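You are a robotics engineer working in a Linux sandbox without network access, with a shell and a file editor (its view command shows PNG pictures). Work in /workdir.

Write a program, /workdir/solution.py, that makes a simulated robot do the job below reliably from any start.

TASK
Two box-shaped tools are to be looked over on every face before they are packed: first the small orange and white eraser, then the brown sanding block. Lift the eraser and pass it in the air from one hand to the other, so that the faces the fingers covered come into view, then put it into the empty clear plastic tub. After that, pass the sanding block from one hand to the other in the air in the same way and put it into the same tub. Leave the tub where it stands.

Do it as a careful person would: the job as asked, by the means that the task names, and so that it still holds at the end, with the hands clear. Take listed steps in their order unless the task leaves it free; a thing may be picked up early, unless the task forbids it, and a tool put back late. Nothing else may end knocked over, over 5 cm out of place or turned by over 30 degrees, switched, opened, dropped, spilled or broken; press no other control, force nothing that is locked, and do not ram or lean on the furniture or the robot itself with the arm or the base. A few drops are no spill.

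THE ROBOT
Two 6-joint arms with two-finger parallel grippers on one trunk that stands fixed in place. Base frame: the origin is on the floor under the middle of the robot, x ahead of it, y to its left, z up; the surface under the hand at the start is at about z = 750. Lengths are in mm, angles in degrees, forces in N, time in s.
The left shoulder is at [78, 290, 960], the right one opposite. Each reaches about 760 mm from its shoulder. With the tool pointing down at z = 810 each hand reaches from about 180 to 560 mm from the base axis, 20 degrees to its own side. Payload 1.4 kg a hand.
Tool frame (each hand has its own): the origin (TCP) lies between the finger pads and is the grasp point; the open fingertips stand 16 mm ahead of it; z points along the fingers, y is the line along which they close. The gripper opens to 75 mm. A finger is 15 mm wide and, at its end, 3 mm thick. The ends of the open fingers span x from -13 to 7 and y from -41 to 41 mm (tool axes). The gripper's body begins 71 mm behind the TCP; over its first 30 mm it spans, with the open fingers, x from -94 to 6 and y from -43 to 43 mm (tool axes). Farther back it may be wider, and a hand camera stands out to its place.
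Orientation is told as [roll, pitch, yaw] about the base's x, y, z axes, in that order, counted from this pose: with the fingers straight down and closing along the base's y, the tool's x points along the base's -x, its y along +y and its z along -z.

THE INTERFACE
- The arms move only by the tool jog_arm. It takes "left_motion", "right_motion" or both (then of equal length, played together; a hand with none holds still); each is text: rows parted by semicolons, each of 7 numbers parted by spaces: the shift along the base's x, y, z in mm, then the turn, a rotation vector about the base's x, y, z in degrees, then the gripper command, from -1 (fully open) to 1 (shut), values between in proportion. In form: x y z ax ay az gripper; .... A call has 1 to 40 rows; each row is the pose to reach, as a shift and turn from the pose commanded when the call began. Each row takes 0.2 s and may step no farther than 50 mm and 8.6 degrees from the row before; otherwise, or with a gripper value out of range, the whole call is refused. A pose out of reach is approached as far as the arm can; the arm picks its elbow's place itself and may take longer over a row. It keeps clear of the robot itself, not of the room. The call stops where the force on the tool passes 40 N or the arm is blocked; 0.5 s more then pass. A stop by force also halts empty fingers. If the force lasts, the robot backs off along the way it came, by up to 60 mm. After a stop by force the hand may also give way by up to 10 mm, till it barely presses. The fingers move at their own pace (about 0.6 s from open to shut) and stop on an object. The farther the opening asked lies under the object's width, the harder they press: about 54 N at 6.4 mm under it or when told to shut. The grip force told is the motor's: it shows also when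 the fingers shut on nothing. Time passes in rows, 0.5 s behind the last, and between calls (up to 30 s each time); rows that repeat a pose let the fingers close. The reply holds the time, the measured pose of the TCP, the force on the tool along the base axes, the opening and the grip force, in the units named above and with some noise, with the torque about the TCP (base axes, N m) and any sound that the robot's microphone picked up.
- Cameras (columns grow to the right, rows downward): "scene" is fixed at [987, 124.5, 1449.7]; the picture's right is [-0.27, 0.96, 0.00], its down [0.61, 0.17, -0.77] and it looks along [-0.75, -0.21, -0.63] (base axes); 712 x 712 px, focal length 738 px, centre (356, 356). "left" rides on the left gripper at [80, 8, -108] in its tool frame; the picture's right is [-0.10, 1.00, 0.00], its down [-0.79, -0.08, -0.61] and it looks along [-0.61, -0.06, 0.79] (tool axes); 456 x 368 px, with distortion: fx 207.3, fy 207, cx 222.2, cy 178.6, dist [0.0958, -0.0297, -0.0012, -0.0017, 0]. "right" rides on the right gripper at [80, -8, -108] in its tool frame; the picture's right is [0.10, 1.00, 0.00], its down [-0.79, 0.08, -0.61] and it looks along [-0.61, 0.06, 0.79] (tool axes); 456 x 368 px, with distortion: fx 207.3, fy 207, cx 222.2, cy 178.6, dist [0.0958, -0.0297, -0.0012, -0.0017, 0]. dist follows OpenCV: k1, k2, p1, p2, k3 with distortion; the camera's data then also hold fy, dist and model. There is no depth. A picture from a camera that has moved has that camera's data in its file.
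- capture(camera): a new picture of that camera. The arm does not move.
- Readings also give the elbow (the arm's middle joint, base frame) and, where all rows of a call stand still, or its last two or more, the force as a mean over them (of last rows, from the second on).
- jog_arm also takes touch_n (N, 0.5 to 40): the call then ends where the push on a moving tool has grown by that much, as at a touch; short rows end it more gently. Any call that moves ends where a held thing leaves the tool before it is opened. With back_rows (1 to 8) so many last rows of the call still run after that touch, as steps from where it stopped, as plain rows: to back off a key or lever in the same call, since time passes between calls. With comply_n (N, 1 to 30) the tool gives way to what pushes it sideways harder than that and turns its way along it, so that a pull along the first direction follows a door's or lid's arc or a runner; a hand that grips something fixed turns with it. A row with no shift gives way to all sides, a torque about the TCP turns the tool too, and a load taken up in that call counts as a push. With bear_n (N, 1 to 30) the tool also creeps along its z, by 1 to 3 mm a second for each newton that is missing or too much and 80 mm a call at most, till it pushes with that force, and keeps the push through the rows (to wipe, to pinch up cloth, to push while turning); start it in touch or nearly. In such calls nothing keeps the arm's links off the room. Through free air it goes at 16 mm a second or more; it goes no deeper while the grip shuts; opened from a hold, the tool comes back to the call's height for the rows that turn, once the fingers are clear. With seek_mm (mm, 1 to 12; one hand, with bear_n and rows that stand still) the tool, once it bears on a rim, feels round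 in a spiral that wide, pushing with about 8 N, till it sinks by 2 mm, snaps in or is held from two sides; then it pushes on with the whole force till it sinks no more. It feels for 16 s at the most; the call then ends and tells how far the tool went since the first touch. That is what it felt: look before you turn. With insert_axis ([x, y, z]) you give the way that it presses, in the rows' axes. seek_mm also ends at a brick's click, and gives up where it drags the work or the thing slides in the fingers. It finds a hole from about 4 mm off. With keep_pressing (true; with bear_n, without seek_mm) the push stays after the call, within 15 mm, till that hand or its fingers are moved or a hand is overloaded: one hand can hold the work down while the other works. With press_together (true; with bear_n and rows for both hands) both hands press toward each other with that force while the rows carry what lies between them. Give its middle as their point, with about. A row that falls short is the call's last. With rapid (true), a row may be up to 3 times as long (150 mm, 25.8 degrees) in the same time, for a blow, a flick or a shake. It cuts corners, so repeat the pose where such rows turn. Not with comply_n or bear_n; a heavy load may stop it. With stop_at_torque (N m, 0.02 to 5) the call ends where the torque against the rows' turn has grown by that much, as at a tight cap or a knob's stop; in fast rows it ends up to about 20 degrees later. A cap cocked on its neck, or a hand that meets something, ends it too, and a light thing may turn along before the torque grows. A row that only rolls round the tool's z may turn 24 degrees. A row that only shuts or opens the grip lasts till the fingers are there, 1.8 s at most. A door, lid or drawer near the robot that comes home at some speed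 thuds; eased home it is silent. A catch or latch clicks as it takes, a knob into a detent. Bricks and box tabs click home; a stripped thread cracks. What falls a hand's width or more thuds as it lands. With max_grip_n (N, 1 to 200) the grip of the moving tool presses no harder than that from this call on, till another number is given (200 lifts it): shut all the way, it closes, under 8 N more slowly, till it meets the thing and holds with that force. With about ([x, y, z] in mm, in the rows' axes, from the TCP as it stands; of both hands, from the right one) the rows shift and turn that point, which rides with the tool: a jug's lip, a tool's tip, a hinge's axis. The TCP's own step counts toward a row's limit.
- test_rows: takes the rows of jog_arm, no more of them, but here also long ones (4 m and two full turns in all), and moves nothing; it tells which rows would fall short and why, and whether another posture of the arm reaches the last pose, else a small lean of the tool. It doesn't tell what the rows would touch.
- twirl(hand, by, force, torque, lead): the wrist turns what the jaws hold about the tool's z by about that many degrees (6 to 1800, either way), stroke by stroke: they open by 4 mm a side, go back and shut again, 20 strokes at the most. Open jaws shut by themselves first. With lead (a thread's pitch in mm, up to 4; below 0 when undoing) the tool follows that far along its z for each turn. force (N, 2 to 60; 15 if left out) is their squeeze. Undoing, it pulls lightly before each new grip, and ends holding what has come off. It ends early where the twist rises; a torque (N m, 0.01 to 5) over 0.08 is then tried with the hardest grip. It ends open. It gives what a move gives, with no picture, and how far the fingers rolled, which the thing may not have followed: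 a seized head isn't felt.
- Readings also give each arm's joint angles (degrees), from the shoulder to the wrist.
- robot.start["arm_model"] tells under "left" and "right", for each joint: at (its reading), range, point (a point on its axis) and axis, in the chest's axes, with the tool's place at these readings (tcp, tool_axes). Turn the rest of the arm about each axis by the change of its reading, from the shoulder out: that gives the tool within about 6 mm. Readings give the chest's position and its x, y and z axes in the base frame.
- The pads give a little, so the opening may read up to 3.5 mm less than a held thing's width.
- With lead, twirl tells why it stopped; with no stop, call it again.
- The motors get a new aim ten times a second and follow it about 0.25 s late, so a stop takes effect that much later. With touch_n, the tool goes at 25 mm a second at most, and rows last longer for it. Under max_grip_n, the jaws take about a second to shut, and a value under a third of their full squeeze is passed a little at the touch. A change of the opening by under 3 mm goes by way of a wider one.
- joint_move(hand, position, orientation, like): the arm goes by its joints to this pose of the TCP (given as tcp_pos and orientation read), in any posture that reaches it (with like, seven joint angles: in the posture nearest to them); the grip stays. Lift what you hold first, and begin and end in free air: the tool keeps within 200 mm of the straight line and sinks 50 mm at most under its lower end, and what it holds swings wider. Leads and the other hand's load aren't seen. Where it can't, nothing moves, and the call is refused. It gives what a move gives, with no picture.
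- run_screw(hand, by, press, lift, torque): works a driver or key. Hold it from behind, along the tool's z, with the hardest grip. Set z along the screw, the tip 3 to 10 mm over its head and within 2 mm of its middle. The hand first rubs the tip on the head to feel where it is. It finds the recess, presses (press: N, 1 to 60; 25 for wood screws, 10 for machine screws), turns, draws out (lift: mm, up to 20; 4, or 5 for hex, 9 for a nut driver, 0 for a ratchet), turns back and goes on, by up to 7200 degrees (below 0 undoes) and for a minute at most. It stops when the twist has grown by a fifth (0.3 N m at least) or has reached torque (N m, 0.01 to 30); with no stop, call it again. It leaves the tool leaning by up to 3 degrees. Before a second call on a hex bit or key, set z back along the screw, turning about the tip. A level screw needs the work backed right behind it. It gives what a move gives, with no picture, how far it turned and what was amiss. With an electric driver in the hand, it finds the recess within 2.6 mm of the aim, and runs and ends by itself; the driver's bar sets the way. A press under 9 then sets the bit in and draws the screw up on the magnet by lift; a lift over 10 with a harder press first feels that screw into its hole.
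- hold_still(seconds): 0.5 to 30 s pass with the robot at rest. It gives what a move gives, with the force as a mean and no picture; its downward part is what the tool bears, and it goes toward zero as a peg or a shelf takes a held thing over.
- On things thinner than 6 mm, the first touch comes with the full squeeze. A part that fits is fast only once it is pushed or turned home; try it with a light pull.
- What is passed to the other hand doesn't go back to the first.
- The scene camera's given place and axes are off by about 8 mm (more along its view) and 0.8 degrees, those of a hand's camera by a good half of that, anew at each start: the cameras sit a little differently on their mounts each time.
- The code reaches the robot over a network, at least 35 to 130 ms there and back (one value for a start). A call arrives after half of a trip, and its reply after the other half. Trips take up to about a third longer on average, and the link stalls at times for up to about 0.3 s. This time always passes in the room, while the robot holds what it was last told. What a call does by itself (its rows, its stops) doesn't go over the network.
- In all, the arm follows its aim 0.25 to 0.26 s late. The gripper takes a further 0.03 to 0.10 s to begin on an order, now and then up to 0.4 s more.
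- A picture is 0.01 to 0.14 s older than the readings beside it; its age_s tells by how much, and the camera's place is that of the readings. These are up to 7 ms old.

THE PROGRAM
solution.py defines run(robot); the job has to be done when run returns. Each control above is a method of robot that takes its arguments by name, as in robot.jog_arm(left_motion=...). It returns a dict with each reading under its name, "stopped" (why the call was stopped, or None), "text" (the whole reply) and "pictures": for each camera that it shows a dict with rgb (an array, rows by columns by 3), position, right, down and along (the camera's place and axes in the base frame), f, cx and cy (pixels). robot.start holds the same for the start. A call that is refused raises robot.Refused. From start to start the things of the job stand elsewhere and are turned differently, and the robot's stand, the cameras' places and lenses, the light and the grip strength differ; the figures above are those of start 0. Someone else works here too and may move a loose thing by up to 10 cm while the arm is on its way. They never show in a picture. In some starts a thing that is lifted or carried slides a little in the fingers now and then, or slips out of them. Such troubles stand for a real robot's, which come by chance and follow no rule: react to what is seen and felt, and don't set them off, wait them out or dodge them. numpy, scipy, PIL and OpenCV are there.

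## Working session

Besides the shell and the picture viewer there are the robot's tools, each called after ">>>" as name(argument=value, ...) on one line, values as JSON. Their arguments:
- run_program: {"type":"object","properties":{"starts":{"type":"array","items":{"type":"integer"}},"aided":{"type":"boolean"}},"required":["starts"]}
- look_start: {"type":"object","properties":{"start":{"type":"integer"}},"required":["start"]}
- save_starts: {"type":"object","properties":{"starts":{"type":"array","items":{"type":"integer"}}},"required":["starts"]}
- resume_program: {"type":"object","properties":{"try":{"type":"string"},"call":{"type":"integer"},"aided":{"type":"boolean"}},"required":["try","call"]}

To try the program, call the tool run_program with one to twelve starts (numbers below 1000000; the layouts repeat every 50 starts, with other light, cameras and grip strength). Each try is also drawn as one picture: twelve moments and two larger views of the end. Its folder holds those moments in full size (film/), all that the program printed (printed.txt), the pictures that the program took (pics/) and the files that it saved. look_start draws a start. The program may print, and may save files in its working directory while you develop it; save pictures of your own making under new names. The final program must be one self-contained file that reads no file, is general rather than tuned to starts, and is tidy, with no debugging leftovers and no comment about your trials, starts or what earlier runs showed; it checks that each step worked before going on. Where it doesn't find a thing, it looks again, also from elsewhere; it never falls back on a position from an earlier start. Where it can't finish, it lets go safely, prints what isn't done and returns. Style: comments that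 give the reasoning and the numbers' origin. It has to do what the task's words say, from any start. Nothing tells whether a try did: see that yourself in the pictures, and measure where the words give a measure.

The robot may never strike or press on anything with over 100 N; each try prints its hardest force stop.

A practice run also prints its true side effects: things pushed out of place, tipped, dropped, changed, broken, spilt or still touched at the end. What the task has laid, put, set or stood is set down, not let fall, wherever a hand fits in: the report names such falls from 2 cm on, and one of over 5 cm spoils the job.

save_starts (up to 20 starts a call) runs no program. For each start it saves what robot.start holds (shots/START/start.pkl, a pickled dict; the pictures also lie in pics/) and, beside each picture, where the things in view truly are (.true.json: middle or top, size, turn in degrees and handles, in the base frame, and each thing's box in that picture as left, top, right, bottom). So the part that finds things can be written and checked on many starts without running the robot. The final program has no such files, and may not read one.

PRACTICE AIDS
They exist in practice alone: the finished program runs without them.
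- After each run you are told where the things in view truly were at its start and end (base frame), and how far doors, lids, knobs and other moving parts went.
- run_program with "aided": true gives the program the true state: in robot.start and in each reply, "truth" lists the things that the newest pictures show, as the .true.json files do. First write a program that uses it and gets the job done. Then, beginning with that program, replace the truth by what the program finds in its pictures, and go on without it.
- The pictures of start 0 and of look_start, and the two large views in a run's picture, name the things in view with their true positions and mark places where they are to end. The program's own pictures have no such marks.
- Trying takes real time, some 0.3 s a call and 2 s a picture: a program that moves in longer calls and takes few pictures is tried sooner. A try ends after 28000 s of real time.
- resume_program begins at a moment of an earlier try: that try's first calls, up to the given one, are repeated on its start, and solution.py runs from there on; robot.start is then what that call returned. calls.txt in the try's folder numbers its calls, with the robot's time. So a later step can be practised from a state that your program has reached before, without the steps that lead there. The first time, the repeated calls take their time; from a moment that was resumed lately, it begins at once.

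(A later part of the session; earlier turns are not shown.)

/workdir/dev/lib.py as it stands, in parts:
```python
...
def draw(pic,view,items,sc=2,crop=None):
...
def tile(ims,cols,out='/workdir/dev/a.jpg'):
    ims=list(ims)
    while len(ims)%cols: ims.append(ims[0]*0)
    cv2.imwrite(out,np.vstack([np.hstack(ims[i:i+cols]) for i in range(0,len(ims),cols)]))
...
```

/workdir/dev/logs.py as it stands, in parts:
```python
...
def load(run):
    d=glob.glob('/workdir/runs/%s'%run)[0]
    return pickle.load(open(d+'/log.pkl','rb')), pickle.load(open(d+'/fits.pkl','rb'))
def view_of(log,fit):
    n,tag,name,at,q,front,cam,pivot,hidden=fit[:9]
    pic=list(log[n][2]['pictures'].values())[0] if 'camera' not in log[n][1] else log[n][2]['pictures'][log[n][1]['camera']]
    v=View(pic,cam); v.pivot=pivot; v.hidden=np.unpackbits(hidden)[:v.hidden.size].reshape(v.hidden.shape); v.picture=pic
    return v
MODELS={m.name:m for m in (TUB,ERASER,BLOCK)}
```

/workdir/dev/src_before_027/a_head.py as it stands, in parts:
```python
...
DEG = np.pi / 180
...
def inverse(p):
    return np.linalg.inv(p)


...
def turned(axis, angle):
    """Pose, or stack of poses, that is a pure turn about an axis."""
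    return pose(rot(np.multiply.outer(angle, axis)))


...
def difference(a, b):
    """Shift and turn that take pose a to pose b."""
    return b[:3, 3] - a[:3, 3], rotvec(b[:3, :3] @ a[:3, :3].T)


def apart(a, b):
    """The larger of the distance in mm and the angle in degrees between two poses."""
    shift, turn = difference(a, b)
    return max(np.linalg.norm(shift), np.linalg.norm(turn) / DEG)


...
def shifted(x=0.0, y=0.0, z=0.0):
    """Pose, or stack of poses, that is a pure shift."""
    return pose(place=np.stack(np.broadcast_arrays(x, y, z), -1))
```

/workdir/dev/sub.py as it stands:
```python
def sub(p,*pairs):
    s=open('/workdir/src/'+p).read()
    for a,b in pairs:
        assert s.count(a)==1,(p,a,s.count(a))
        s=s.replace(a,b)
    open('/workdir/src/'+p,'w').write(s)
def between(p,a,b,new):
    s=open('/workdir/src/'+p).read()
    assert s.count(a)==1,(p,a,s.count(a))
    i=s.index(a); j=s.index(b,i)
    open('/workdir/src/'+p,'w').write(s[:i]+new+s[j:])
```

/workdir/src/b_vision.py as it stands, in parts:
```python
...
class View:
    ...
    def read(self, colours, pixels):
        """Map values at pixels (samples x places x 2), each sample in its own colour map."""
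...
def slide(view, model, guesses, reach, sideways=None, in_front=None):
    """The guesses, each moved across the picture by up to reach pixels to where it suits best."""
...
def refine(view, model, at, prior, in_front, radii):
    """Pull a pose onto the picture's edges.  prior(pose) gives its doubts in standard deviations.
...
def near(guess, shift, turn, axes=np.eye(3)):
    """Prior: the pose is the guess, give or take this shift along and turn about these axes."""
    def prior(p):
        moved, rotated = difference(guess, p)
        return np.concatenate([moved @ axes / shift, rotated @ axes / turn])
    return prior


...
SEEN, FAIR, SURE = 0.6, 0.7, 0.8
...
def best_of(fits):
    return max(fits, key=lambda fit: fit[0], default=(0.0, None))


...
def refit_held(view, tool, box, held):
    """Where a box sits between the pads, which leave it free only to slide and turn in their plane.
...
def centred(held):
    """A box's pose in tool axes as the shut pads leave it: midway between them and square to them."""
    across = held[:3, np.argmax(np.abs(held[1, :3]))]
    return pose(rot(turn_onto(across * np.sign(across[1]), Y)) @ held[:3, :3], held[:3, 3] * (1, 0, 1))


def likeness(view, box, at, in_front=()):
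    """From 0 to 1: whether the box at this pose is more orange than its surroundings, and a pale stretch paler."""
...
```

```bash
cd /workdir && ls runs/037_start239/ | head -100 && cat runs/037_start239/printed.txt | head -40 && grep -v '    go\|  steer\|travel off' runs/037_start239/notes.txt | sed -n 1,200p | cut -c1-200 | tail -60
```

```text
calls.txt
film
film.png
fits.pkl
log.pkl
notes.txt
pics
printed.txt
solution.py
v000_003_survey.jpg
v001_003_survey.jpg
v002_003_survey.jpg
v003_006_survey.jpg
v004_006_survey.jpg
v005_008_survey.jpg
v006_008_survey.jpg
v007_010_survey.jpg
v008_010_survey.jpg
v009_014_hover.jpg
v010_014_neartub.jpg
v011_017_watch.jpg
v012_021_watch.jpg
v013_023_watch.jpg
v014_025_same.jpg
v015_027_same.jpg
v016_029_same.jpg
v017_032_pass.jpg
v018_034_pass.jpg
v019_037_watch.jpg
v020_039_watch.jpg
v021_043_same.jpg
v022_047_same.jpg
v023_049_same.jpg
v024_049_tub.jpg
v025_051_same.jpg
v026_051_watch.jpg
v027_054_same.jpg
v028_054_watch.jpg
v029_058_after.jpg
v030_060_survey.jpg
v031_060_survey.jpg
v032_063_survey.jpg
v033_063_survey.jpg
v034_065_survey.jpg
v035_065_survey.jpg
v036_067_survey.jpg
v037_067_survey.jpg
v038_069_hover.jpg
v039_069_neartub.jpg
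v040_072_watch.jpg
v041_074_watch.jpg
v042_076_watch.jpg
v043_078_watch.jpg
v044_080_same.jpg
v045_082_load.jpg
v046_084_same.jpg
v047_087_pass.jpg
v048_089_pass.jpg
v049_091_pass.jpg
v050_095_survey.jpg
v051_098_survey.jpg
v052_100_survey.jpg
v053_102_survey.jpg
v054_104_survey.jpg
v055_105_same.jpg
v056_108_same.jpg
v057_111_pass.jpg
v058_113_pass.jpg
v059_119_survey.jpg
v060_122_survey.jpg
v061_124_survey.jpg
v062_126_survey.jpg
v063_134_survey.jpg
v064_134_survey.jpg
v065_137_survey.jpg
v066_137_survey.jpg
v067_139_survey.jpg
v068_139_survey.jpg
v069_141_survey.jpg
v070_141_survey.jpg
v071_144_survey.jpg
v072_144_survey.jpg
v073_147_survey.jpg
v074_147_survey.jpg
v075_149_survey.jpg
v076_149_survey.jpg
v077_151_survey.jpg
v078_151_survey.jpg
v079_154_survey.jpg
v080_154_survey.jpg
v081_157_survey.jpg
v082_157_survey.jpg
v083_159_survey.jpg
v084_159_survey.jpg
v085_161_survey.jpg
v086_164_survey.jpg
v087_164_survey.jpg
v088_167_survey.jpg
v089_167_survey.jpg
v090_169_survey.jpg
The right hand does not see the sanding block.
The right hand did not get to where it was sent.
The left hand was stopped: stopped in row 2 (left hand): the force on the tool passed its limit at 40 N (the readings are from after the stop); the commanded pose is now the measured one.
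No hand can get at the sanding block.
No hand can get at the sanding block.
No hand can get at the sanding block.
No hand can get at the sanding block.
No hand can get at the sanding block.
No hand can get at the sanding block.
No hand can get at the sanding block.
No hand can get at the sanding block.
No hand can get at the sanding block.
No hand can get at the sanding block.
No hand can get at the sanding block.
No hand can get at the sanding block.
No hand can get at the sanding block.
No hand can get at the sanding block.
No hand can get at the sanding block.
No hand can get at the sanding block.
No hand can get at the sanding block.
Done: the eraser was passed from hand to hand and is in the tub.
Not done: the sanding block is neither passed nor packed.
[194] survey tub 0.80 (array([424.3,  63.9, 750. ]), 2)
[194] survey sanding block 0.99 (array([485.1, 362.2, 805. ]), 0)
[197] survey tub 0.39 (array([681.7,  56.3, 750. ]), 2)
[197] survey sanding block 0.51 (array([502.1, 307.9, 781. ]), 1)
[199] survey tub 0.54 (array([679. , 214.1, 750. ]), 2)
[199] survey sanding block 0.88 (array([487.1, 327.9, 805. ]), 0)
[201] survey tub 0.91 (array([433.8,  37.7, 750. ]), 2)
[201] grasps [('left', np.float64(4.1), 24, 120), ('right', np.float64(3495.7), -44, 74)]
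[201] TROUBLE no hand can get at the sanding block
[204] board [636.   0. 750.]
[204] survey tub 0.80 (array([424.3,  63.9, 750. ]), 2)
[204] survey sanding block 0.99 (array([485.1, 362.4, 805. ]), 0)
[207] survey tub 0.47 (array([643.3,   7.5, 750. ]), 2)
[207] survey sanding block 0.72 (array([483.9, 331.8, 805. ]), 0)
[209] survey tub 0.69 (array([438.8,  46.8, 750. ]), 2)
[209] survey sanding block 0.87 (array([484.6, 325.2, 805. ]), 0)
[211] survey tub 0.93 (array([430. ,  32.2, 750. ]), 2)
[211] grasps [('left', np.float64(4.1), 24, 121), ('right', np.float64(3370.0), -43, 74)]
[211] TROUBLE no hand can get at the sanding block
[214] board [636.   0. 750.]
[214] survey tub 0.79 (array([424.3,  63.8, 750. ]), 2)
[214] survey sanding block 0.99 (array([485. , 362.1, 805. ]), 0)
[217] survey tub 0.93 (array([437.2,  51.3, 750. ]), 2)
[217] survey sanding block 0.38 (array([688.7, 566.6, 781. ]), 1)
[219] survey sanding block 0.50 (array([483.6, 324.1, 805. ]), 0)
[221] survey sanding block 0.88 (array([476.2, 326. , 805. ]), 0)
[221] grasps [('left', np.float64(3.8), 24, 125), ('right', np.float64(3177.2), -41, 74)]
[221] TROUBLE no hand can get at the sanding block
[224] board [636.   0. 750.]
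[224] survey tub 0.79 (array([424.3,  63.9, 750. ]), 2)
[224] survey sanding block 0.99 (array([485.1, 362.1, 805. ]), 0)
[227] survey tub 0.43 (array([669.4,   5.3, 750. ]), 2)
[227] survey sanding block 0.52 (array([485.4, 332.2, 805. ]), 0)
[229] survey tub 0.42 (array([736.4, -38. , 750. ]), 2)
[229] survey sanding block 0.68 (array([486.1, 326. , 805. ]), 0)
[231] survey tub 0.92 (array([431.6,  34.6, 750. ]), 2)
[231] survey sanding block 0.93 (array([479.3, 324.6, 805. ]), 0)
[231] grasps [('left', np.float64(3.9), 24, 124), ('right', np.float64(3074.0), -40, 74)]
[231] TROUBLE no hand can get at the sanding block
[234] board [636.   0. 750.]
[234] survey tub 0.79 (array([424.3,  63.9, 750. ]), 2)
[234] survey sanding block 0.98 (array([485.1, 362.4, 805. ]), 0)
[237] survey tub 0.39 (array([690.9,  53.4, 750. ]), 2)
[237] survey sanding block 0.55 (array([501.6, 308.3, 781. ]), 1)
[239] survey tub 0.52 (array([685.3, 230.1, 750. ]), 2)
[239] survey sanding block 0.86 (array([487.3, 327.6, 805. ]), 0)
[241] survey tub 0.91 (array([433.6,  37.7, 750. ]), 2)
[241] grasps [('left', np.float64(4.2), 24, 119), ('right', np.float64(3474.8), -44, 74)]
[241] TROUBLE no hand can get at the sanding block
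[244] board [636.   0. 750.]
[244] survey tub 0.79 (array([424.3,  63.9, 750. ]), 2)
[244] survey sanding block 0.98 (array([485.2, 362.4, 805. ]), 0)
[247] survey tub 0.50 (array([673.8, -12.8, 750. ]), 2)
[247] survey sanding block 0.71 (array([484.1, 331.6, 805. ]), 0)
[249] survey tub 0.69 (array([419.2,  81.9, 750. ]), 2)
[249] survey sanding block 0.87 (array([484.3, 325. , 805. ]), 0)
[251] survey tub 0.89 (array([429.7,  32.1, 750. ]), 2)
[251] grasps [('left', np.float64(4.0), 24, 121), ('right', np.float64(3364.6), -43, 74)]
[251] TROUBLE no hand can get at the sanding block
[254] board [636.   0. 750.]
```

```bash
cd /workdir && cat dev/t_refit.py dev/t_swing.py dev/logs.py dev/pick.py dev/spy.py dev/sub.py build.sh final.sh
```

```text
exec(open('/workdir/dev/logs.py').read())
# re-score logged hover/watch fits with the present code
np.set_printoptions(precision=1,suppress=True,linewidth=200)
qs={}
for run in sorted(sum((glob.glob('/workdir/runs/'+a) for a in sys.argv[1:]),[])):
    log,fits=load(run.split('/')[-1])
    for f in fits:
        if f[1] not in('hover','watch','after') or f[2]=='tub': continue
        v=view_of(log,f); box=MODELS[f[2]]; v.aloft=f[5] is not None
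        if f[1]=='watch': q,at=track(v,box,f[9][0],near(pose(f[9][1],f[9][0][:3,3]),5,2*DEG),8,f[5])
        else: q,at=refind_box(v,box,f[9],bottom(box,f[9]))
        lk=likeness(v,box,at,f[5] or ())
        qs.setdefault((f[1],f[2],v.aloft),[]).append((f[4],q,lk))
        if abs(q-f[4])>0.1 or apart(at,f[3])>4 or lk<0.9: print(run[-11:],f[0],f[1],f[2][:6],'%.2f -> %.2f'%(f[4],q),'moved %.1f'%apart(at,f[3]),'like %.2f'%lk,flush=True)
for k,v in qs.items(): print(k,len(v),np.percentile(v,[10,50],axis=0).T.round(2).tolist())
import glob,re,pickle,numpy as np
R=[]
for d in sorted(glob.glob('/workdir/runs/0[23]*')):
    try: t=open(d+'/notes.txt').read(); log=pickle.load(open(d+'/log.pkl','rb'))
    except Exception: continue
    if d.split('/')[-1][:3] in('021','022'): continue
    for m in re.finditer(r'\[(\d+)\] closed (\w+) (6\d\.\d+) \[([^\]]*)\]\n\[\d+\] lift',t):
        n=int(m[1]); s=m[2]; h=np.array(m[4].split(),float)
        tl=[x['tilt'] for k in (n+2,n+3) if k<len(log) for x in log[k][2].get('truth',[]) if x['name']=='sanding block']
        if tl: R.append((tl[-1],log[n][2][s+'_gripper_force'],float(m[3]),log[n+2][2].get(s+'_opening',np.nan),h[0],h[2],d[-12:]))
R.sort(reverse=True)
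for r in R[:14]: print(r)
a=np.array([r[:6] for r in R],float); print(len(a)); print(np.nanpercentile(a,[0,2,10,50,90,100],axis=0).round(1))
print('weakest'); [print(r) for r in sorted(R,key=lambda r:r[1])[:8]]
exec(open('/workdir/dev/lib.py').read().replace("exec(compile(open(f).read(),f,'exec'))","exec(compile(''.join(l if not l.rstrip().endswith('#dev') else '\\n' for l in open(f)),f,'exec'))"))
def load(run):
    d=glob.glob('/workdir/runs/%s'%run)[0]
    return pickle.load(open(d+'/log.pkl','rb')), pickle.load(open(d+'/fits.pkl','rb'))
def view_of(log,fit):
    n,tag,name,at,q,front,cam,pivot,hidden=fit[:9]
    pic=list(log[n][2]['pictures'].values())[0] if 'camera' not in log[n][1] else log[n][2]['pictures'][log[n][1]['camera']]
    v=View(pic,cam); v.pivot=pivot; v.hidden=np.unpackbits(hidden)[:v.hidden.size].reshape(v.hidden.shape); v.picture=pic
    return v
MODELS={m.name:m for m in (TUB,ERASER,BLOCK)}
import sys,glob,cv2,numpy as np
# pick.py cols scale run:call:tag ...
cols,sc=int(sys.argv[1]),float(sys.argv[2]); ims=[]
for a in sys.argv[3:]:
    run,calls,tag=a.split(':')
    for c in calls.split(','):
        for f in sorted(glob.glob('/workdir/runs/%s/v*_%03d_%s.jpg'%(run,int(c),tag))):
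            im=cv2.resize(cv2.imread(f),(int(912*sc),int(736*sc)),interpolation=cv2.INTER_AREA)
            cv2.putText(im,run,(8,im.shape[0]-8),0,0.6,(0,255,255),1); ims.append(im)
while len(ims)%cols: ims.append(ims[0]*0)
cv2.imwrite('/workdir/dev/a.jpg',np.vstack([np.hstack(ims[i:i+cols]) for i in range(0,len(ims),cols)]))


# ---- development only
import pickle as _pickle, traceback as _tb, time as _time
LOG = []
class _Spy:
    def __init__(s, robot): s._r = robot; s.start = robot.start; s.Refused = robot.Refused; LOG.append(('start', {}, robot.start))
    def __getattr__(s, name):
        def call(**k):
            r = getattr(s._r, name)(**k); LOG.append((name, k, r)); return r
        return call
NOTES = []
def note(*a):
    with np.printoptions(precision=1, suppress=True, linewidth=200):
        NOTES.append('[%d] ' % (len(LOG) - 1) + ' '.join('%.2f' % x if isinstance(x, (float, np.floating)) else str(x) for x in a))
def keep(tag, **k): LOG.append((tag, k, {}))
_run = run
def run(robot):
    try: _run(_Spy(robot))
    except Exception: print(_tb.format_exc())
    finally:
        _pickle.dump(LOG, open('log.pkl', 'wb')); open('notes.txt', 'w').write('\n'.join(NOTES) + '\n')
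SHOWN = []
def show(view, tag, model, at, quality, in_front=None, extra=None):
    im = cv2.resize((255 * (view.picture['rgb'][..., ::-1] / 255.) ** 0.7).astype(np.uint8), None, fx=2, fy=2, interpolation=cv2.INTER_CUBIC)
    if at is not None:
        t = Traced(view, model, at, in_front)
        if len(t.points):
            for p, k, st in zip(t.pixels, t.kind, t.edges(view, 1.5)[1]):
                cv2.circle(im, tuple(np.rint(p * 2 + .5).astype(int)), 1, (255, 255, 0) if k == CREASE else (0, 255, 0) if st > .5 else (0, 0, 255), -1)
    cv2.putText(im, '%d %s %s %.2f' % (len(LOG) - 1, tag, model.name, quality), (8, 28), 0, 0.9, (0, 255, 255), 2)
    cv2.imwrite('v%03d_%03d_%s.jpg' % (len(SHOWN), len(LOG) - 1, tag), im); SHOWN.append(1)
    keep_fit.append((len(LOG) - 1, tag, model.name, at, quality, in_front, view.camera, view.pivot, np.packbits(view.hidden), extra))
keep_fit = []
_run2 = run
def run(robot):
    try: _run2(robot)
    finally: _pickle.dump(keep_fit, open('fits.pkl', 'wb'))
def sub(p,*pairs):
    s=open('/workdir/src/'+p).read()
    for a,b in pairs:
        assert s.count(a)==1,(p,a,s.count(a))
        s=s.replace(a,b)
    open('/workdir/src/'+p,'w').write(s)
def between(p,a,b,new):
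    s=open('/workdir/src/'+p).read()
    assert s.count(a)==1,(p,a,s.count(a))
    i=s.index(a); j=s.index(b,i)
    open('/workdir/src/'+p,'w').write(s[:i]+new+s[j:])
#!/bin/bash
# build.sh [extra files]: joins the sources into solution.py
cd /workdir; cat src/[a-y]_*.py "$@" > solution.py; python3 -c "import ast;ast.parse(open('/workdir/solution.py').read())"
#!/bin/bash
cd /workdir; cat src/[a-y]_*.py | grep -v '#dev$' > solution.py; python3 -c "import ast;ast.parse(open('/workdir/solution.py').read())"
```

```bash
cd /workdir && python3 dev/pick.py 3 0.6 037_start239:78:watch 037_start239:80,84:same 037_start239:82:load 037_start239:87,89:pass && grep -v '    go\|  steer\|travel off' runs/037_start239/notes.txt | awk -F'[][]' '$2>=60 && $2<=135' | cut -c1-200
```

```text
[60] board [636.   0. 750.]
[60] survey tub 0.77 (array([424.1,  63.5, 750. ]), 2)
[60] survey sanding block 0.78 (array([441.7, 279.7, 765. ]), 2)
[63] survey tub 0.48 (array([691.1,  39.2, 750. ]), 2)
[63] survey sanding block 0.61 (array([443.7, 257.5, 765. ]), 2)
[65] survey tub 0.40 (array([737.8, -39.7, 750. ]), 2)
[65] survey sanding block 0.78 (array([445.9, 250.7, 765. ]), 2)
[67] survey tub 0.92 (array([431.4,  35.1, 750. ]), 2)
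[67] survey sanding block 0.98 (array([439. , 244.3, 765. ]), 2)
[67] grasps [('left', np.float64(0.6), 25, 53), ('right', np.float64(1046.6), -16, 9)]
[69] hover 1.00 [ 6.5  5.6 -1.6] [-1.  -1.3  0.1]
[69] nearboard [ -8.  244.3   0. ]
[69] neartub 0.00 [0. 0. 0.]
[69] grasp left 0.41 25.94 53.60 [ 2.2 -0. ] [1. 0.]
[72] watch sanding block 1.00 [-0.5 -1.7 -1.2] [1.3 0.7 0.2]
[74] watch sanding block 1.00 [-0.4 -2.1 -0.1] [ 0.2  0.1 -0.3]
[76] watch sanding block 1.00 [-0.  -0.1  0.3] [ 0.2 -0.2  0. ]
[78] watch sanding block 0.76 [-0.2 -0.4 -0.6] [-0.   0.   0.1]
[79] closed left 61.00 [25.4  0.   8.3]
[80] lift [0. 0. 0.] 48.30 48.30
[82] load left 0.21 [25.4  0.   8.3] [-0.  -2.2 -0. ] op 61.50
[82] passing 36.41 18.95 14.45 [ 2.6  1.7 36.1  0.2 -0.2 -0.3] pitch -17.83 [20.6 -0.   4.3]
[87] pass 120.00 0.68 [30.5 33.3 48.9] [-13.4   9.4   5.2]
[89] pass 75.00 0.42 [ -5.    3.2 -17.3] [-9.  15.5  0.1]
[91] pass 95.00 0.32 [-11.5  -3.5  11.9] [ 2.1 12.   8. ]
[91] TROUBLE the right hand does not see the sanding block
[95] board [636.   0. 750.]
[95] survey tub 0.79 (array([424.3,  63.8, 750. ]), 2)
[98] survey tub 0.62 (array([ 489.7, -593.4,  750. ]), 2)
[100] survey tub 0.39 (array([ 745.1, -204.1,  750. ]), 2)
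[102] survey tub 0.65 (array([434.7,  46.3, 750. ]), 2)
[104] survey tub 0.88 (array([438.7,  59. , 750. ]), 2)
[105] passing 46.36 17.38 14.45 [-25.6  61.8  36.1   0.2  -0.1  -0.2] pitch -17.83 [20.6 -0.   4.3]
[111] pass 120.00 0.59 [14.  24.9 75.6] [ 0.5 -1.7 -3.6]
[113] pass 160.00 0.61 [36.9 50.1 28.7] [-15.3   9.3   5.5]
[115] TROUBLE the right hand did not get to where it was sent
[119] board [636.   0. 750.]
[119] survey tub 0.79 (array([424.3,  63.9, 750. ]), 2)
[122] survey tub 0.40 (array([684. , 153.9, 750. ]), 2)
[124] survey tub 0.40 (array([746.6,  25.6, 750. ]), 2)
[126] survey tub 0.95 (array([430.9,  51.9, 750. ]), 2)
[126] aside 1.81 26.45 85.93 [15.3 57.9] [100.    3.1   0.1   1.8]
[130] TROUBLE the left hand was stopped: stopped in row 2 (left hand): the force on the tool passed its limit at 40 N (the readings are from after the stop); the commanded pose is now the measured one
[134] board [636.   0. 750.]
[134] survey tub 0.79 (array([424.3,  63.8, 750. ]), 2)
[134] survey sanding block 0.99 (array([485.1, 362.2, 805. ]), 0)
```

View /workdir/dev/a.jpg

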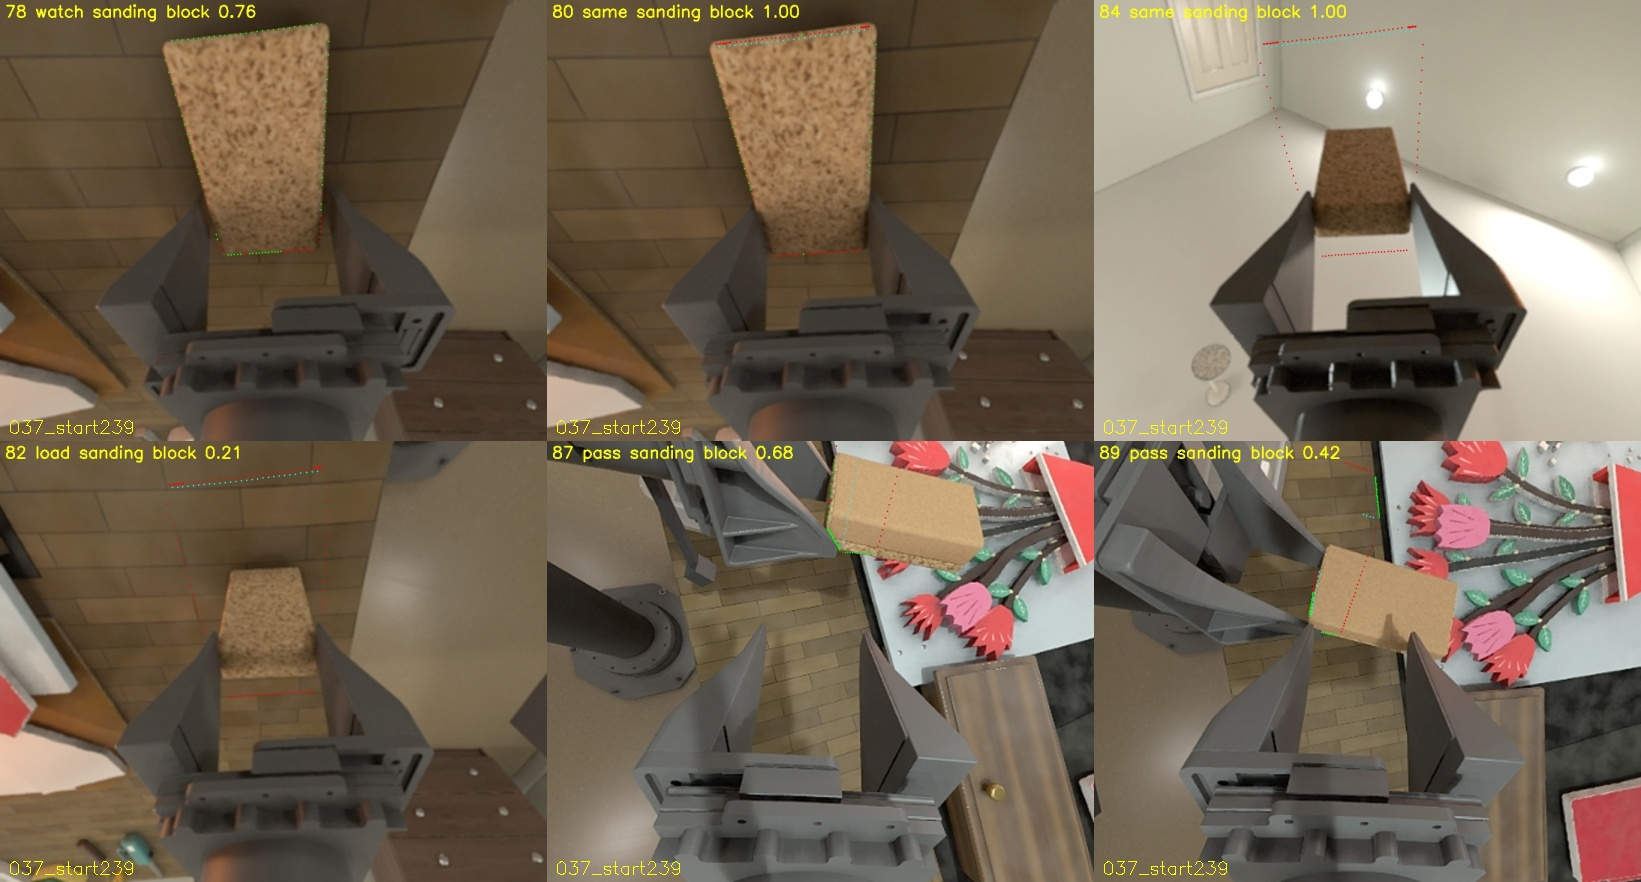

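```bash
cd /workdir && cat dev/lib.py && cat > dev/t_true.py <<'E'
exec(open('/workdir/dev/logs.py').read())
np.set_printoptions(precision=1,suppress=True,linewidth=200)
log,fits=load('037_start239')
for n in (78,80,81,82,83,84):
    print(n,log[n][0],[ (x) for x in log[n][2].get('truth',[]) if x['name']=='sanding block'], log[n][2].get('left_tcp_pos'),log[n][2].get('left_orientation'), log[n][2].get('left_opening'))
E
python3 dev/t_true.py; grep -h 'load' runs/02[3-9]*/notes.txt runs/03*/notes.txt | cut -c1-150
```

```text
import sys,pickle,json,glob,time,numpy as np,cv2
np.set_printoptions(precision=1,suppress=True,linewidth=200)
for f in sorted(glob.glob('/workdir/src/[a-y]_*.py')): exec(compile(open(f).read(),f,'exec'))
def campose(p): return pose(Rotation.from_matrix(np.c_[p['right'],p['down'],p['along']]).as_matrix(),p['position'])
def start(s): return pickle.load(open(f'/workdir/shots/{s}/start.pkl','rb'))
def truth(s): return {x['name']:x for x in json.load(open(f'/workdir/shots/{s}/pics/000_scene.true.json'))['things']}
def yaw(p): return np.degrees(np.arctan2(p[1,0],p[0,0]))
def draw(pic,view,items,sc=2,crop=None):
    im=cv2.resize((255*(pic['rgb'][...,::-1]/255.)**0.75).astype(np.uint8),None,fx=sc,fy=sc,interpolation=cv2.INTER_CUBIC)
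    for model,at,fr in items:
        if at is None: continue
        t=Traced(view,model,at,fr)
        if not len(t.points): continue
        o,s,_=t.edges(view,1.5)
        for p,k,st in zip(t.pixels,t.kind,s): cv2.circle(im,tuple(np.rint((p+.5)*sc-.5).astype(int)),1,(255,255,0) if k==CREASE else (0,255,0) if st>.5 else (0,0,255),-1)
    return im
def tile(ims,cols,out='/workdir/dev/a.jpg'):
    ims=list(ims)
    while len(ims)%cols: ims.append(ims[0]*0)
    cv2.imwrite(out,np.vstack([np.hstack(ims[i:i+cols]) for i in range(0,len(ims),cols)]))
def ori(o): return Rotation.from_euler('xyz',o,degrees=True).as_matrix()@DOWN
def toolpose(st,h): return pose(ori(st[h+'_orientation']),st[h+'_tcp_pos'])
def given(st,h): return inverse(toolpose(st,h))@campose(st['pictures'][h])
def scatter(x,y,title,w=330,h=330):
    im=np.full((h,w,3),255,np.uint8); x=np.array(x,float);y=np.array(y,float)
    x0,x1,y0,y1=x.min(),x.max(),y.min(),y.max(); f=lambda a,b:(int(30+(a-x0)/(x1-x0+1e-9)*(w-45)),int(h-25-(b-y0)/(y1-y0+1e-9)*(h-55)))
    cv2.line(im,f(0,y0),f(0,y1),(200,200,200)); cv2.line(im,f(x0,0),f(x1,0),(200,200,200))
    for a,b in zip(x,y): cv2.circle(im,f(a,b),3,(180,0,0),-1)
    for t,p in ((title,(60,14)),('%.2f'%y1,(0,30)),('%.2f'%y0,(0,h-25)),('%.1f'%x0,(25,h-5)),('%.1f'%x1,(w-40,h-5))): cv2.putText(im,t,p,0,0.45,(0,0,0))
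    return cv2.rectangle(im,(0,0),(w-1,h-1),(0,0,0))
78 capture [{'name': 'sanding block', 'centre': [441.0, 244.0, 765.0], 'size': [110.0, 62.0, 30.0], 'yaw': 93.0, 'tilt': 0, 'foot_top_z': [750.0, 780.0]}] None None None
80 capture [{'name': 'sanding block', 'centre': [441.0, 244.0, 765.0], 'size': [110.0, 62.0, 30.0], 'yaw': 94.0, 'tilt': 0, 'foot_top_z': [750.0, 780.0]}] None None None
81 jog_arm [{'name': 'sanding block', 'centre': [431.0, 277.0, 807.0], 'size': [110.0, 62.0, 30.0], 'yaw': 85.0, 'tilt': 82, 'foot_top_z': [751.0, 864.0]}] [435.1, 273.3, 866.7] [1.1, 1.2, 96.5] 61.5
82 capture [{'name': 'sanding block', 'centre': [431.0, 277.0, 807.0], 'size': [110.0, 62.0, 30.0], 'yaw': 85.0, 'tilt': 82, 'foot_top_z': [751.0, 864.0]}] None None None
83 jog_arm [{'name': 'sanding block', 'centre': [557.0, -212.0, 997.0], 'size': [110.0, 62.0, 30.0], 'yaw': 157.0, 'tilt': 165, 'foot_top_z': [973.0, 1022.0]}] [495.4, -194.7, 990.4] [-108.7, -64.8, 87.8] 61.1
84 capture [{'name': 'sanding block', 'centre': [557.0, -212.0, 997.0], 'size': [110.0, 62.0, 30.0], 'yaw': 157.0, 'tilt': 165, 'foot_top_z': [973.0, 1022.0]}] None None None
[49] load left 0.98 [10.5 -0.  12.1] [0.  7.9 0. ] op 10.70
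[87] load left 0.85 [17.3 -0.   9.6] [-0.  1. -0.] op 10.60
[68] load left 0.94 [20.1 -0.   4.9] [ 0.  19.3  0. ] op 10.50
[109] load left 0.75 [35.1 -0.   2.3] [-0.  14.4  0. ] op 61.20
[130] load right 0.92 [30.6  0.   1.3] [-0.  22.1  0. ] op 29.10
[93] load left 0.73 [26.8 -0.  19.6] [  0.  -14.3   0. ] op 61.40
[95] load left 0.94 [32.1  0.  22.4] [  0.  -13.2   0. ] op 61.20
[125] load right 0.73 [18.3  0.  -1.4] [ 0.  21.4  0. ] op 29.10
[67] load left 0.67 [23.8  0.   9.4] [-0.   1.4 -0. ] op 10.30
[51] load left 0.79 [18.3  0.  15.8] [ 0.   1.2 -0. ] op 10.60
[39] load left 0.71 [-1.   0.   8.3] [-0.  13.3  0. ] op 10.70
[41] load left 0.63 [-3.5  0.  10. ] [ 0.  10.9 -0. ] op 10.70
[89] load left 0.80 [27.4  0.   6.1] [ 0.  12.7  0. ] op 61.00
[111] load right 0.77 [23.   0.  10.8] [0.  8.4 0. ] op 29.10
[113] load right 0.80 [23.3  0.  13.4] [0.  4.5 0. ] op 29.10
[110] load left 0.75 [31.1 -0.   5.5] [-0.  10.6  0. ] op 61.10
[135] load right 0.86 [33.7  0.  -4.5] [ 0.  22.4  0. ] op 29.10
[51] load left 0.99 [10.5  0.  11.5] [ 0.  -3.7  0. ] op 10.70
[81] load left 0.63 [36.8  0.   5.8] [0.  0.1 0. ] op 61.20
[41] load left 0.73 [12.2  0.   8.1] [-0.  23.2  0. ] op 10.70
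[43] load left 0.66 [12.  0.  8.] [ 0.  21.5 -0. ] op 10.70
[76] load left 0.95 [31.5  0.   4.5] [-0.   5.5  0. ] op 60.70
[101] load right 0.83 [20.4  0.   9.1] [-0.  10.2 -0. ] op 28.90
[27] load right 0.98 [19.6 -0.  13. ] [-0.  4.  0.] op 20.80
[95] load right 0.64 [16.4  0.  11.5] [-0.  12.9 -0. ] op 29.30
[109] load right 0.84 [16.3  0.  13.8] [-0.   8.7 -0. ] op 29.30
[98] load right 0.74 [28.3 -0.   4.5] [ 0.  -1.1 -0. ] op 61.00
[100] load right 0.74 [28.3  0.   5.5] [ 0.  -0.7 -0. ] op 61.00
[41] load left 0.99 [12.8  0.  11. ] [-0.   8.6 -0. ] op 10.50
[40] load left 0.98 [ 7.6 -0.  11. ] [-0.  -2.5 -0. ] op 10.90
[48] load left 0.90 [19.4  0.   6.9] [ 0.  18.3  0. ] op 10.50
[50] load left 1.00 [18.4  0.   8.5] [-0.  17.6 -0. ] op 10.40
[43] load left 0.89 [ 6.9  0.  15.9] [0.  0.7 0. ] op 10.80
[50] load left 0.98 [ 9.5  0.  12.2] [-0.  -0.1 -0. ] op 10.60
[101] load left 0.90 [28.5 -0.   7.9] [-0.  -1.2  0. ] op 60.70
[107] load left 0.70 [34.5  0.  23.1] [ 0.  10.1  0. ] op 60.90
[53] load left 0.93 [20.3  0.   9.5] [ 0. 13.  0.] op 10.70
[60] load left 0.97 [20.2 -0.  11.5] [ 0.  10.5  0. ] op 10.60
[41] load left 0.98 [11.7  0.  11.8] [ 0.  -1.4 -0. ] op 10.50
[68] load left 0.75 [10.2 -0.  39.9] [ -0.  -51.5  -0. ] op 61.30
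[106] load left 0.65 [15.   0.  41.8] [ -0.  -45.7  -0. ] op 61.00
[44] load left 0.98 [10.2 -0.  11.5] [-0.   5.9  0. ] op 10.50
[50] load left 0.70 [18.8 -0.   3. ] [ 0.  11.5 -0. ] op 10.60
[82] load left 0.56 [26.7 -0.   2.1] [-0.   9.3 -0. ] op 61.30
[109] load right 0.62 [38.2  0.  -0.6] [ 0.  22.4  0. ] op 29.00
[50] load left 0.96 [12.4  0.   8. ] [-0.  15.6  0. ] op 10.70
[52] load left 0.66 [11.7  0.   9.1] [ 0.  15.1 -0. ] op 10.70
[58] load left 0.86 [ 7.8 -0.  15.3] [ 0.  12.2  0. ] op 10.80
[100] load right 0.68 [39.1  0.  -4.3] [ 0.  18.2  0. ] op 29.20
[114] load right 0.75 [17.3  0.   9.3] [ 0.   9.7 -0. ] op 29.20
[54] load left 0.90 [16.3  0.   4.4] [-0.  13.6 -0. ] op 10.30
[56] load left 0.59 [16.3  0.   4.4] [-0.  13.6 -0. ] op 10.30
[108] load right 0.75 [42.1  0.  -9.1] [ 0.  25.5  0. ] op 28.80
[113] load right 0.77 [38.5  0.  -2.6] [ 0. 19. -0.] op 28.80
[119] load right 0.76 [35.8  0.   0.1] [ 0.  16.3 -0. ] op 28.80
[109] load left 0.90 [28.8  0.   9.7] [-0.  -1.2 -0. ] op 61.00
[132] load right 0.86 [17.2  0.  12.9] [0. 2. 0.] op 28.90
[25] load right 0.80 [21.5 -0.  21.9] [-0.  -8.2  0. ] op 21.00
[50] load left 0.95 [ 7.   0.  10.4] [-0.  9. -0.] op 10.70
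[56] load left 0.95 [ 6.5  0.  14.4] [0.  6.4 0. ] op 10.60
[116] load right 0.69 [19.4 -0.   4.4] [ 0.   7.9 -0. ] op 28.90
[103] load left 0.96 [30.  -0.   5.8] [-0.   1.9  0. ] op 61.10
[136] load right 0.86 [17.4  0.  14.8] [ 0.  -4.2  0. ] op 29.00
[101] load left 0.94 [28.4 -0.   2.8] [ 0.  10.1 -0. ] op 60.90
[125] load right 0.84 [35.4  0.  -3.3] [-0.  22.6  0. ] op 29.10
[58] load left 0.64 [7.7 0.  5.8] [  0. -28.  -0.] op 10.70
[112] load right 0.84 [22.1  0.   4.9] [-0.  14.7 -0. ] op 29.00
[115] load right 0.80 [21.9  0.   7.8] [-0.  10.1 -0. ] op 29.00
[40] load left 0.73 [-0.1  0.   4.5] [ 0.  13.7  0. ] op 10.80
[42] load left 0.62 [-2.3  0.   6.8] [ 0.  12.7  0. ] op 10.80
[49] load left 0.68 [11.2  0.  12.9] [ 0.  -0.3  0. ] op 10.30
[116] load left 0.99 [27.  -0.   6.2] [ 0.   6.8 -0. ] op 61.50
[142] load right 0.88 [20.9  0.   6.1] [-0.   1.3 -0. ] op 29.00
[149] load right 0.95 [21.1  0.   9.4] [ 0.  -3.1 -0. ] op 29.00
[145] load right 0.80 [26.5  0.   2.9] [-0.  13.6  0. ] op 29.20
[60] load left 0.92 [10.8  0.  12.8] [-0.   7.1 -0. ] op 10.50
[49] load left 0.98 [ 6.6  0.  11.7] [ 0.  -3.8  0. ] op 10.80
[85] load left 0.73 [32.9  0.  -0.1] [ 0.  14.1  0. ] op 61.10
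[105] load right 0.83 [33.6  0.  -1.8] [ 0.  24.6  0. ] op 29.20
[68] load left 0.70 [22.5  0.   5.1] [-0. 22.  0.] op 10.60
[97] load left 0.93 [33.8  0.   5.1] [-0.   2.5 -0. ] op 61.20
[119] load right 0.82 [26.3  0.   3. ] [ 0.  23.7 -0. ] op 28.90
[93] load left 0.96 [30.6 -0.   4.6] [-0.  11.4 -0. ] op 61.10
[57] load left 0.99 [13.3  0.  10.2] [ 0.   6.1 -0. ] op 10.40
[112] load left 0.93 [30.7  0.   3.9] [-0.   7.8 -0. ] op 61.30
[131] load right 0.86 [22.6  0.   5.5] [-0.  11.6 -0. ] op 29.00
[156] load right 0.79 [16.9  0.   6.6] [-0.  10.3  0. ] op 29.30
[160] load right 0.64 [17.2  0.   8.9] [-0.   8.8  0. ] op 29.20
[72] load left 0.80 [20.2  0.  10.5] [-0.  10.7 -0. ] op 10.60
[74] load left 0.68 [20.   0.  10.3] [-0.  10.4 -0. ] op 10.70
[91] load left 0.85 [31.   0.   7.7] [0.  0.3 0. ] op 61.30
[49] load left 0.65 [-3.7  0.   7.5] [0. 2. 0.] op 10.50
[51] load left 0.52 [-3.7  0.   7.5] [0. 2. 0.] op 10.50
[45] load right 0.80 [20.5 -0.  16.9] [-0.  -7.2 -0. ] op 21.20
[75] load left 0.66 [15.6 -0.   6.8] [ 0.  21.1  0. ] op 10.70
[107] load left 0.64 [25.3 -0.   8.7] [ 0.  -4.3 -0. ] op 60.90
[132] load right 0.82 [24.3  0.   6.2] [ 0.  12.7  0. ] op 29.10
[66] load left 0.62 [26.2 -0.  33.8] [ -0.  -11.4  -0. ] op 60.70
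[74] load left 0.99 [11.6  0.  11.9] [-0.   4.8 -0. ] op 10.70
[93] load right 0.62 [17.5  0.  13.3] [-0.  10.8  0. ] op 29.10
[76] load left 0.90 [33.2  0.   4.4] [0.  8.1 0. ] op 61.10
[99] load right 0.80 [19.3  0.  10. ] [-0.   8.5  0. ] op 29.20
[49] load left 0.95 [ 9.7  0.  13.9] [0. 1. 0.] op 10.40
[83] load left 0.68 [29.1  0.   7.5] [-0.  -3.3 -0. ] op 61.50
[43] load left 0.68 [11.2  0.   5.3] [ 0.   6.2 -0. ] op 10.60
[126] load left 0.67 [26.2  0.   5.7] [0.  6.7 0. ] op 61.10
[46] load left 0.81 [16.7  0.   9.8] [-0.  10.7 -0. ] op 10.50
[76] load left 0.77 [29.4 -0.  10.8] [ 0.  -3.7 -0. ] op 61.00
[102] load right 0.86 [18.1  0.  11.9] [0. 7. 0.] op 29.00
[110] load left 0.96 [26.5  0.   7.2] [0.  2.7 0. ] op 61.20
[130] load right 0.99 [36.4  0.  -6. ] [ 0.  24.6 -0. ] op 29.10
[82] load left 0.21 [25.4  0.   8.3] [-0.  -2.2 -0. ] op 61.50
```

```bash
cd /workdir && cp -r src dev/src_before_038 && for r in 025_start127 025_start128; do echo $r; grep -v '    go\|  steer\|travel off\|survey\|watch' runs/$r/notes.txt | tail -22 | cut -c1-170; done; cat dev/drop.py; grep -l "load.*-[45][0-9]\.. *-0" runs/0[23]*/notes.txt
```

```text
025_start127
[39] placing 32.63 28.81 11.23 [ -7.2 -26.7] [179.3  21.   -4.1 -10.8] 0.85 floor 4.00
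[41] load left 0.98 [11.7  0.  11.8] [ 0.  -1.4 -0. ] op 10.50
[41] tub 0.89 [ -7.7 -13.4   4.2] [-2.4 -2.2 -0.6] shown 0.64
[41] placing 30.29 30.03 11.15 [ -3.6 -27.4] [179.6  -1.8  -5.4 -10. ] 0.97 floor 4.00
[51] after 0.87 0.89 [  0.5 -28.6  16.2] [ -3.6 -27.4  18.7] 1
[53] board [596.   0. 750.]
[53] grasps [('left', np.float64(0.9), 27, 29), ('right', np.float64(5502.8), -59, 37)]
[56] hover 1.00 [-1.5 12.6  1.4] [ 1.3 -0.6  0.2]
[56] nearboard [  8.  273.8   0. ]
[56] neartub 0.75 [-1.   0.1 -3.6]
[56] grasp left 0.73 27.35 35.99 [-6.1 -0.2] [1. 0.]
[65] closed left 60.90 [24.3 -0.   2.5]
[66] lift [0. 0. 0.] 43.82 43.82
[68] load left 0.75 [10.2 -0.  39.9] [ -0.  -51.5  -0. ] op 61.30
[68] passing 11.06 26.70 26.08 [-2.5 30.8 12.   0.1 -0.  -0.3] pitch -10.03 [19.8 -0.   6.6]
[73] pass 120.00 1.00 [ 16.7   4.6 -16.2] [4.6 0.2 0.3]
[75] pass 75.00 0.96 [ 4.9  0.1 -7.7] [ 8.7 -1.9 -2.1]
[91] closed right 29.30 [19.8 -0.   7.3]
[96] placing 7.39 25.71 12.89 [-1.  14.4] [  0.3 -20.7  -1.6  -2.2] 0.89 floor 4.00
[100] tub 0.98 [-17.3  16.9   4.4] [ 1.7 -0.3  0.5] shown 0.76
[100] placing 7.10 27.63 12.93 [-2.4 14.5] [  0.5 -12.9  -1.4  -2.4] 0.87 floor 4.00
[116] after 0.96 1.00 [ 2.1 16.7 31.1] [-2.4 14.5 37. ] 1
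025_start128
[65] closed left 10.70 [21.4 -0.   7. ]
[70] placing 28.88 26.25 11.38 [22.9 26.1] [179.5  -3.   -1.5  11.4] 0.84 floor 4.00
[72] tub 0.93 [-6.  20.2  0.3] [ 1.9 -0.3 -0.5] shown 0.67
[72] placing 28.84 26.40 11.31 [31.4 26.1] [179.8 -21.4  -0.6  11.5] 0.62 floor 4.00
[84] after 0.94 0.96 [31.5 25.7 11.8] [31.4 26.1 16.3] 1
[86] board [590.   0. 750.]
[86] grasps [('left', np.float64(0.8), 27, 27), ('right', np.float64(6816.7), -67, 21)]
[89] hover 1.00 [-4.5 17.8 -0.9] [ 3.5  2.1 -0.6]
[89] nearboard [  0.  314.7   0. ]
[89] neartub 0.86 [-2.1 -6.4  7.7]
[89] grasp left 1.17 25.79 28.76 [-6.8 -0.9] [1. 0.]
[103] closed left 61.40 [25.8  0.   3.4]
[104] lift [0. 0. 0.] 38.68 38.68
[106] load left 0.65 [15.   0.  41.8] [ -0.  -45.7  -0. ] op 61.00
[106] passing 22.45 26.15 35.98 [ 1.3 49.1 19.9  0.1 -0.  -0.4] pitch 1.29 [18.1 -0.   9.5]
[111] pass 120.00 0.96 [5.1 6.6 6.3] [ 2.7  3.6 -2. ]
[113] pass 75.00 1.00 [-0.1 -2.4 -3.8] [3.1 5.6 0.2]
[121] closed right 29.10 [19.3  0.   9.9]
[126] placing 9.25 19.28 17.35 [ -2.7 -13.9] [179.6  -8.8  -2.3  -7. ] 0.71 floor 4.00
[130] tub 0.97 [-8.3 -4.2 -8.7] [-0.2  0.8 -0.9] shown 0.54
[130] placing 9.12 19.22 16.31 [ -3.  -13.8] [179.9  -8.8  -1.7  -5.9] 0.65 floor 4.00
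[147] after 0.97 1.00 [ -6.7 -13.2  34.4] [ -3.  -13.8  38. ] 1

# ---- development only: forced drops
_pass, _set = Job.pass_over, Job.set_down
_done = set()
def _kind(job, box):
    h = int(abs(job.robot.start['left_tcp_pos'][0]) * 10)
    return KINDS[(h // (1 if box is ERASER else 7)) % len(KINDS)]
def _drop(job, hand, box, over_tub):
    _done.add(box)
    if over_tub:
        rng = np.random.default_rng(int(abs(job.robot.start['left_tcp_pos'][1]) * 10))
        job.partner(hand).park()
        goal = hand.tool.copy(); c = (goal @ hand.held)[:3, 3]
        goal[:2, 3] += job.things[TUB][:2, 3] - c[:2] + rng.normal(0, 20, 2)
        if hand.arm.margin(goal) < 3:
            goal = pose(rot(-20 * DEG * Y) @ DOWN, (*(job.things[TUB][:2, 3] + (20, 0)), 900))
        hand.travel(goal)
    hand.set_opening(min(hand.opening + 12, 75)); hand.set_opening(0)
    print('FORCED', _kind(job, box), box.name)
    raise Trouble('forced slip')
def pass_over(self, box, giver):
    if box not in _done and _kind(self, box) == 'giver over tub': _drop(self, giver, box, True)
    _pass(self, box, giver)
def set_down(self, box, hand):
    if box not in _done and _kind(self, box).startswith('taker'): _drop(self, hand, box, 'tub' in _kind(self, box))
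    _set(self, box, hand)
Job.pass_over, Job.set_down = pass_over, set_down
KINDS = ['giver over tub', 'taker at pass', 'taker over tub']
runs/025_start127/notes.txt
runs/025_start128/notes.txt
```

```bash
cd /workdir && cat > dev/ed.py <<'E'
exec(open('/workdir/dev/sub.py').read())
between('b_vision.py','def refit_held(','def centred(','''def refit_held(view, tool, box, held):
    """Where a box sits between the pads, which leave it free only to slide and turn in their plane.

    Returns (quality, pose in tool axes)."""
    def swung(angle, deeper=0):
        """Its weight draws it out of the fingers and turns it about the patch that the pads press."""
        return tool @ shifted(z=8 + deeper) @ turned(Y, -angle * DEG) @ shifted(z=-8) @ held

    fits = []
    for swing in (0, 25, 50, 75):
        # A box that swings till it hangs by its end may also slide by a quarter of its length.
        drawn = swing / 90 * box.size[0] / 4
        prior = near(swung(swing, drawn / 2), np.array([6, 1, 6]), np.array([1, 8, 1]) * DEG, tool[:3, :3])
        tries = [swung(swing + angle, deeper) for angle in (-7, 0, 7, 14) for deeper in np.arange(0, 13 + drawn, 6)]
        starts = [tool @ centred(inverse(tool) @ at) for _, at in slide(view, box, tries, 16, 4)[:4]]
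        fits += [refine(view, box, at, prior, None, (8, 6, 4, 3, 2, 2, 1.5)) for at in starts + [swung(swing)]]
    # A small slide is far likelier than a large one, and a turn against its weight is a false fit.
    quality, at = best_of((quality - min((apart(at, swung(0)) / 30) ** 2, 0.2), at) for at, quality in fits
                          if difference(swung(0), at)[1] @ tool[:3, 1] < 7 * DEG)
    return quality, centred(inverse(tool) @ at) if quality else held


''')
E
python3 dev/ed.py && cat > dev/t_load.py <<'E'
exec(open('/workdir/dev/logs.py').read())
np.set_printoptions(precision=1,suppress=True,linewidth=200)
ims=[]
for run in sorted(sum((glob.glob('/workdir/runs/'+a) for a in sys.argv[1:]),[])):
    try: log,fits=load(run.split('/')[-1])
    except Exception: continue
    for f in fits:
        if f[1]!='load' or f[9] is None: continue
        v=view_of(log,f); box=MODELS[f[2]]; v.aloft=True
        tool,before=f[9]; t=time.time()
        q,h=refit_held(v,tool,box,before); old=inverse(tool)@f[3]
        new=h if q>SEEN else before
        flag = apart(new,old)>2 or abs(q-f[4])>0.05 or q<SEEN
        if flag:
            print(run[-12:],f[0],f[2][:6],'%.2f -> %.2f'%(f[4],q),'moved %.1f'%apart(new,old),h[:3,3],difference(before,h)[1][1].round(2)/DEG,'like %.2f'%likeness(v,box,tool@h),'%.1fs'%(time.time()-t),flush=True)
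            ims.append(draw(v.picture,v,[(box,tool@h,None)],1))
if ims: tile(ims,4)
E
python3 dev/t_load.py '025*' '026*' '027*' '03*'
```

```text
025_start131 82 sandin 0.56 -> 0.56 moved 0.0 [37.   0.   6.3] -4.583662361046586 like 1.00 0.9s
026_start104 56 eraser 0.59 -> 0.59 moved 0.0 [ 9.  0. 14.] -1.7188733853924696 like 0.00 1.4s
026_start139 58 eraser 0.64 -> 0.63 moved 26.0 [ 9.3 -0.  14.9] -6.302535746439055 like 0.86 1.0s
036_start158 51 eraser 0.52 -> 0.52 moved 0.0 [-5.3  0.  11.5] 0.5729577951308232 like 0.51 1.8s
037_start239 82 sandin 0.21 -> 0.74 moved 83.9 [-8.7 -0.  59.1] -83.65183808910018 like 1.00 0.9s
```

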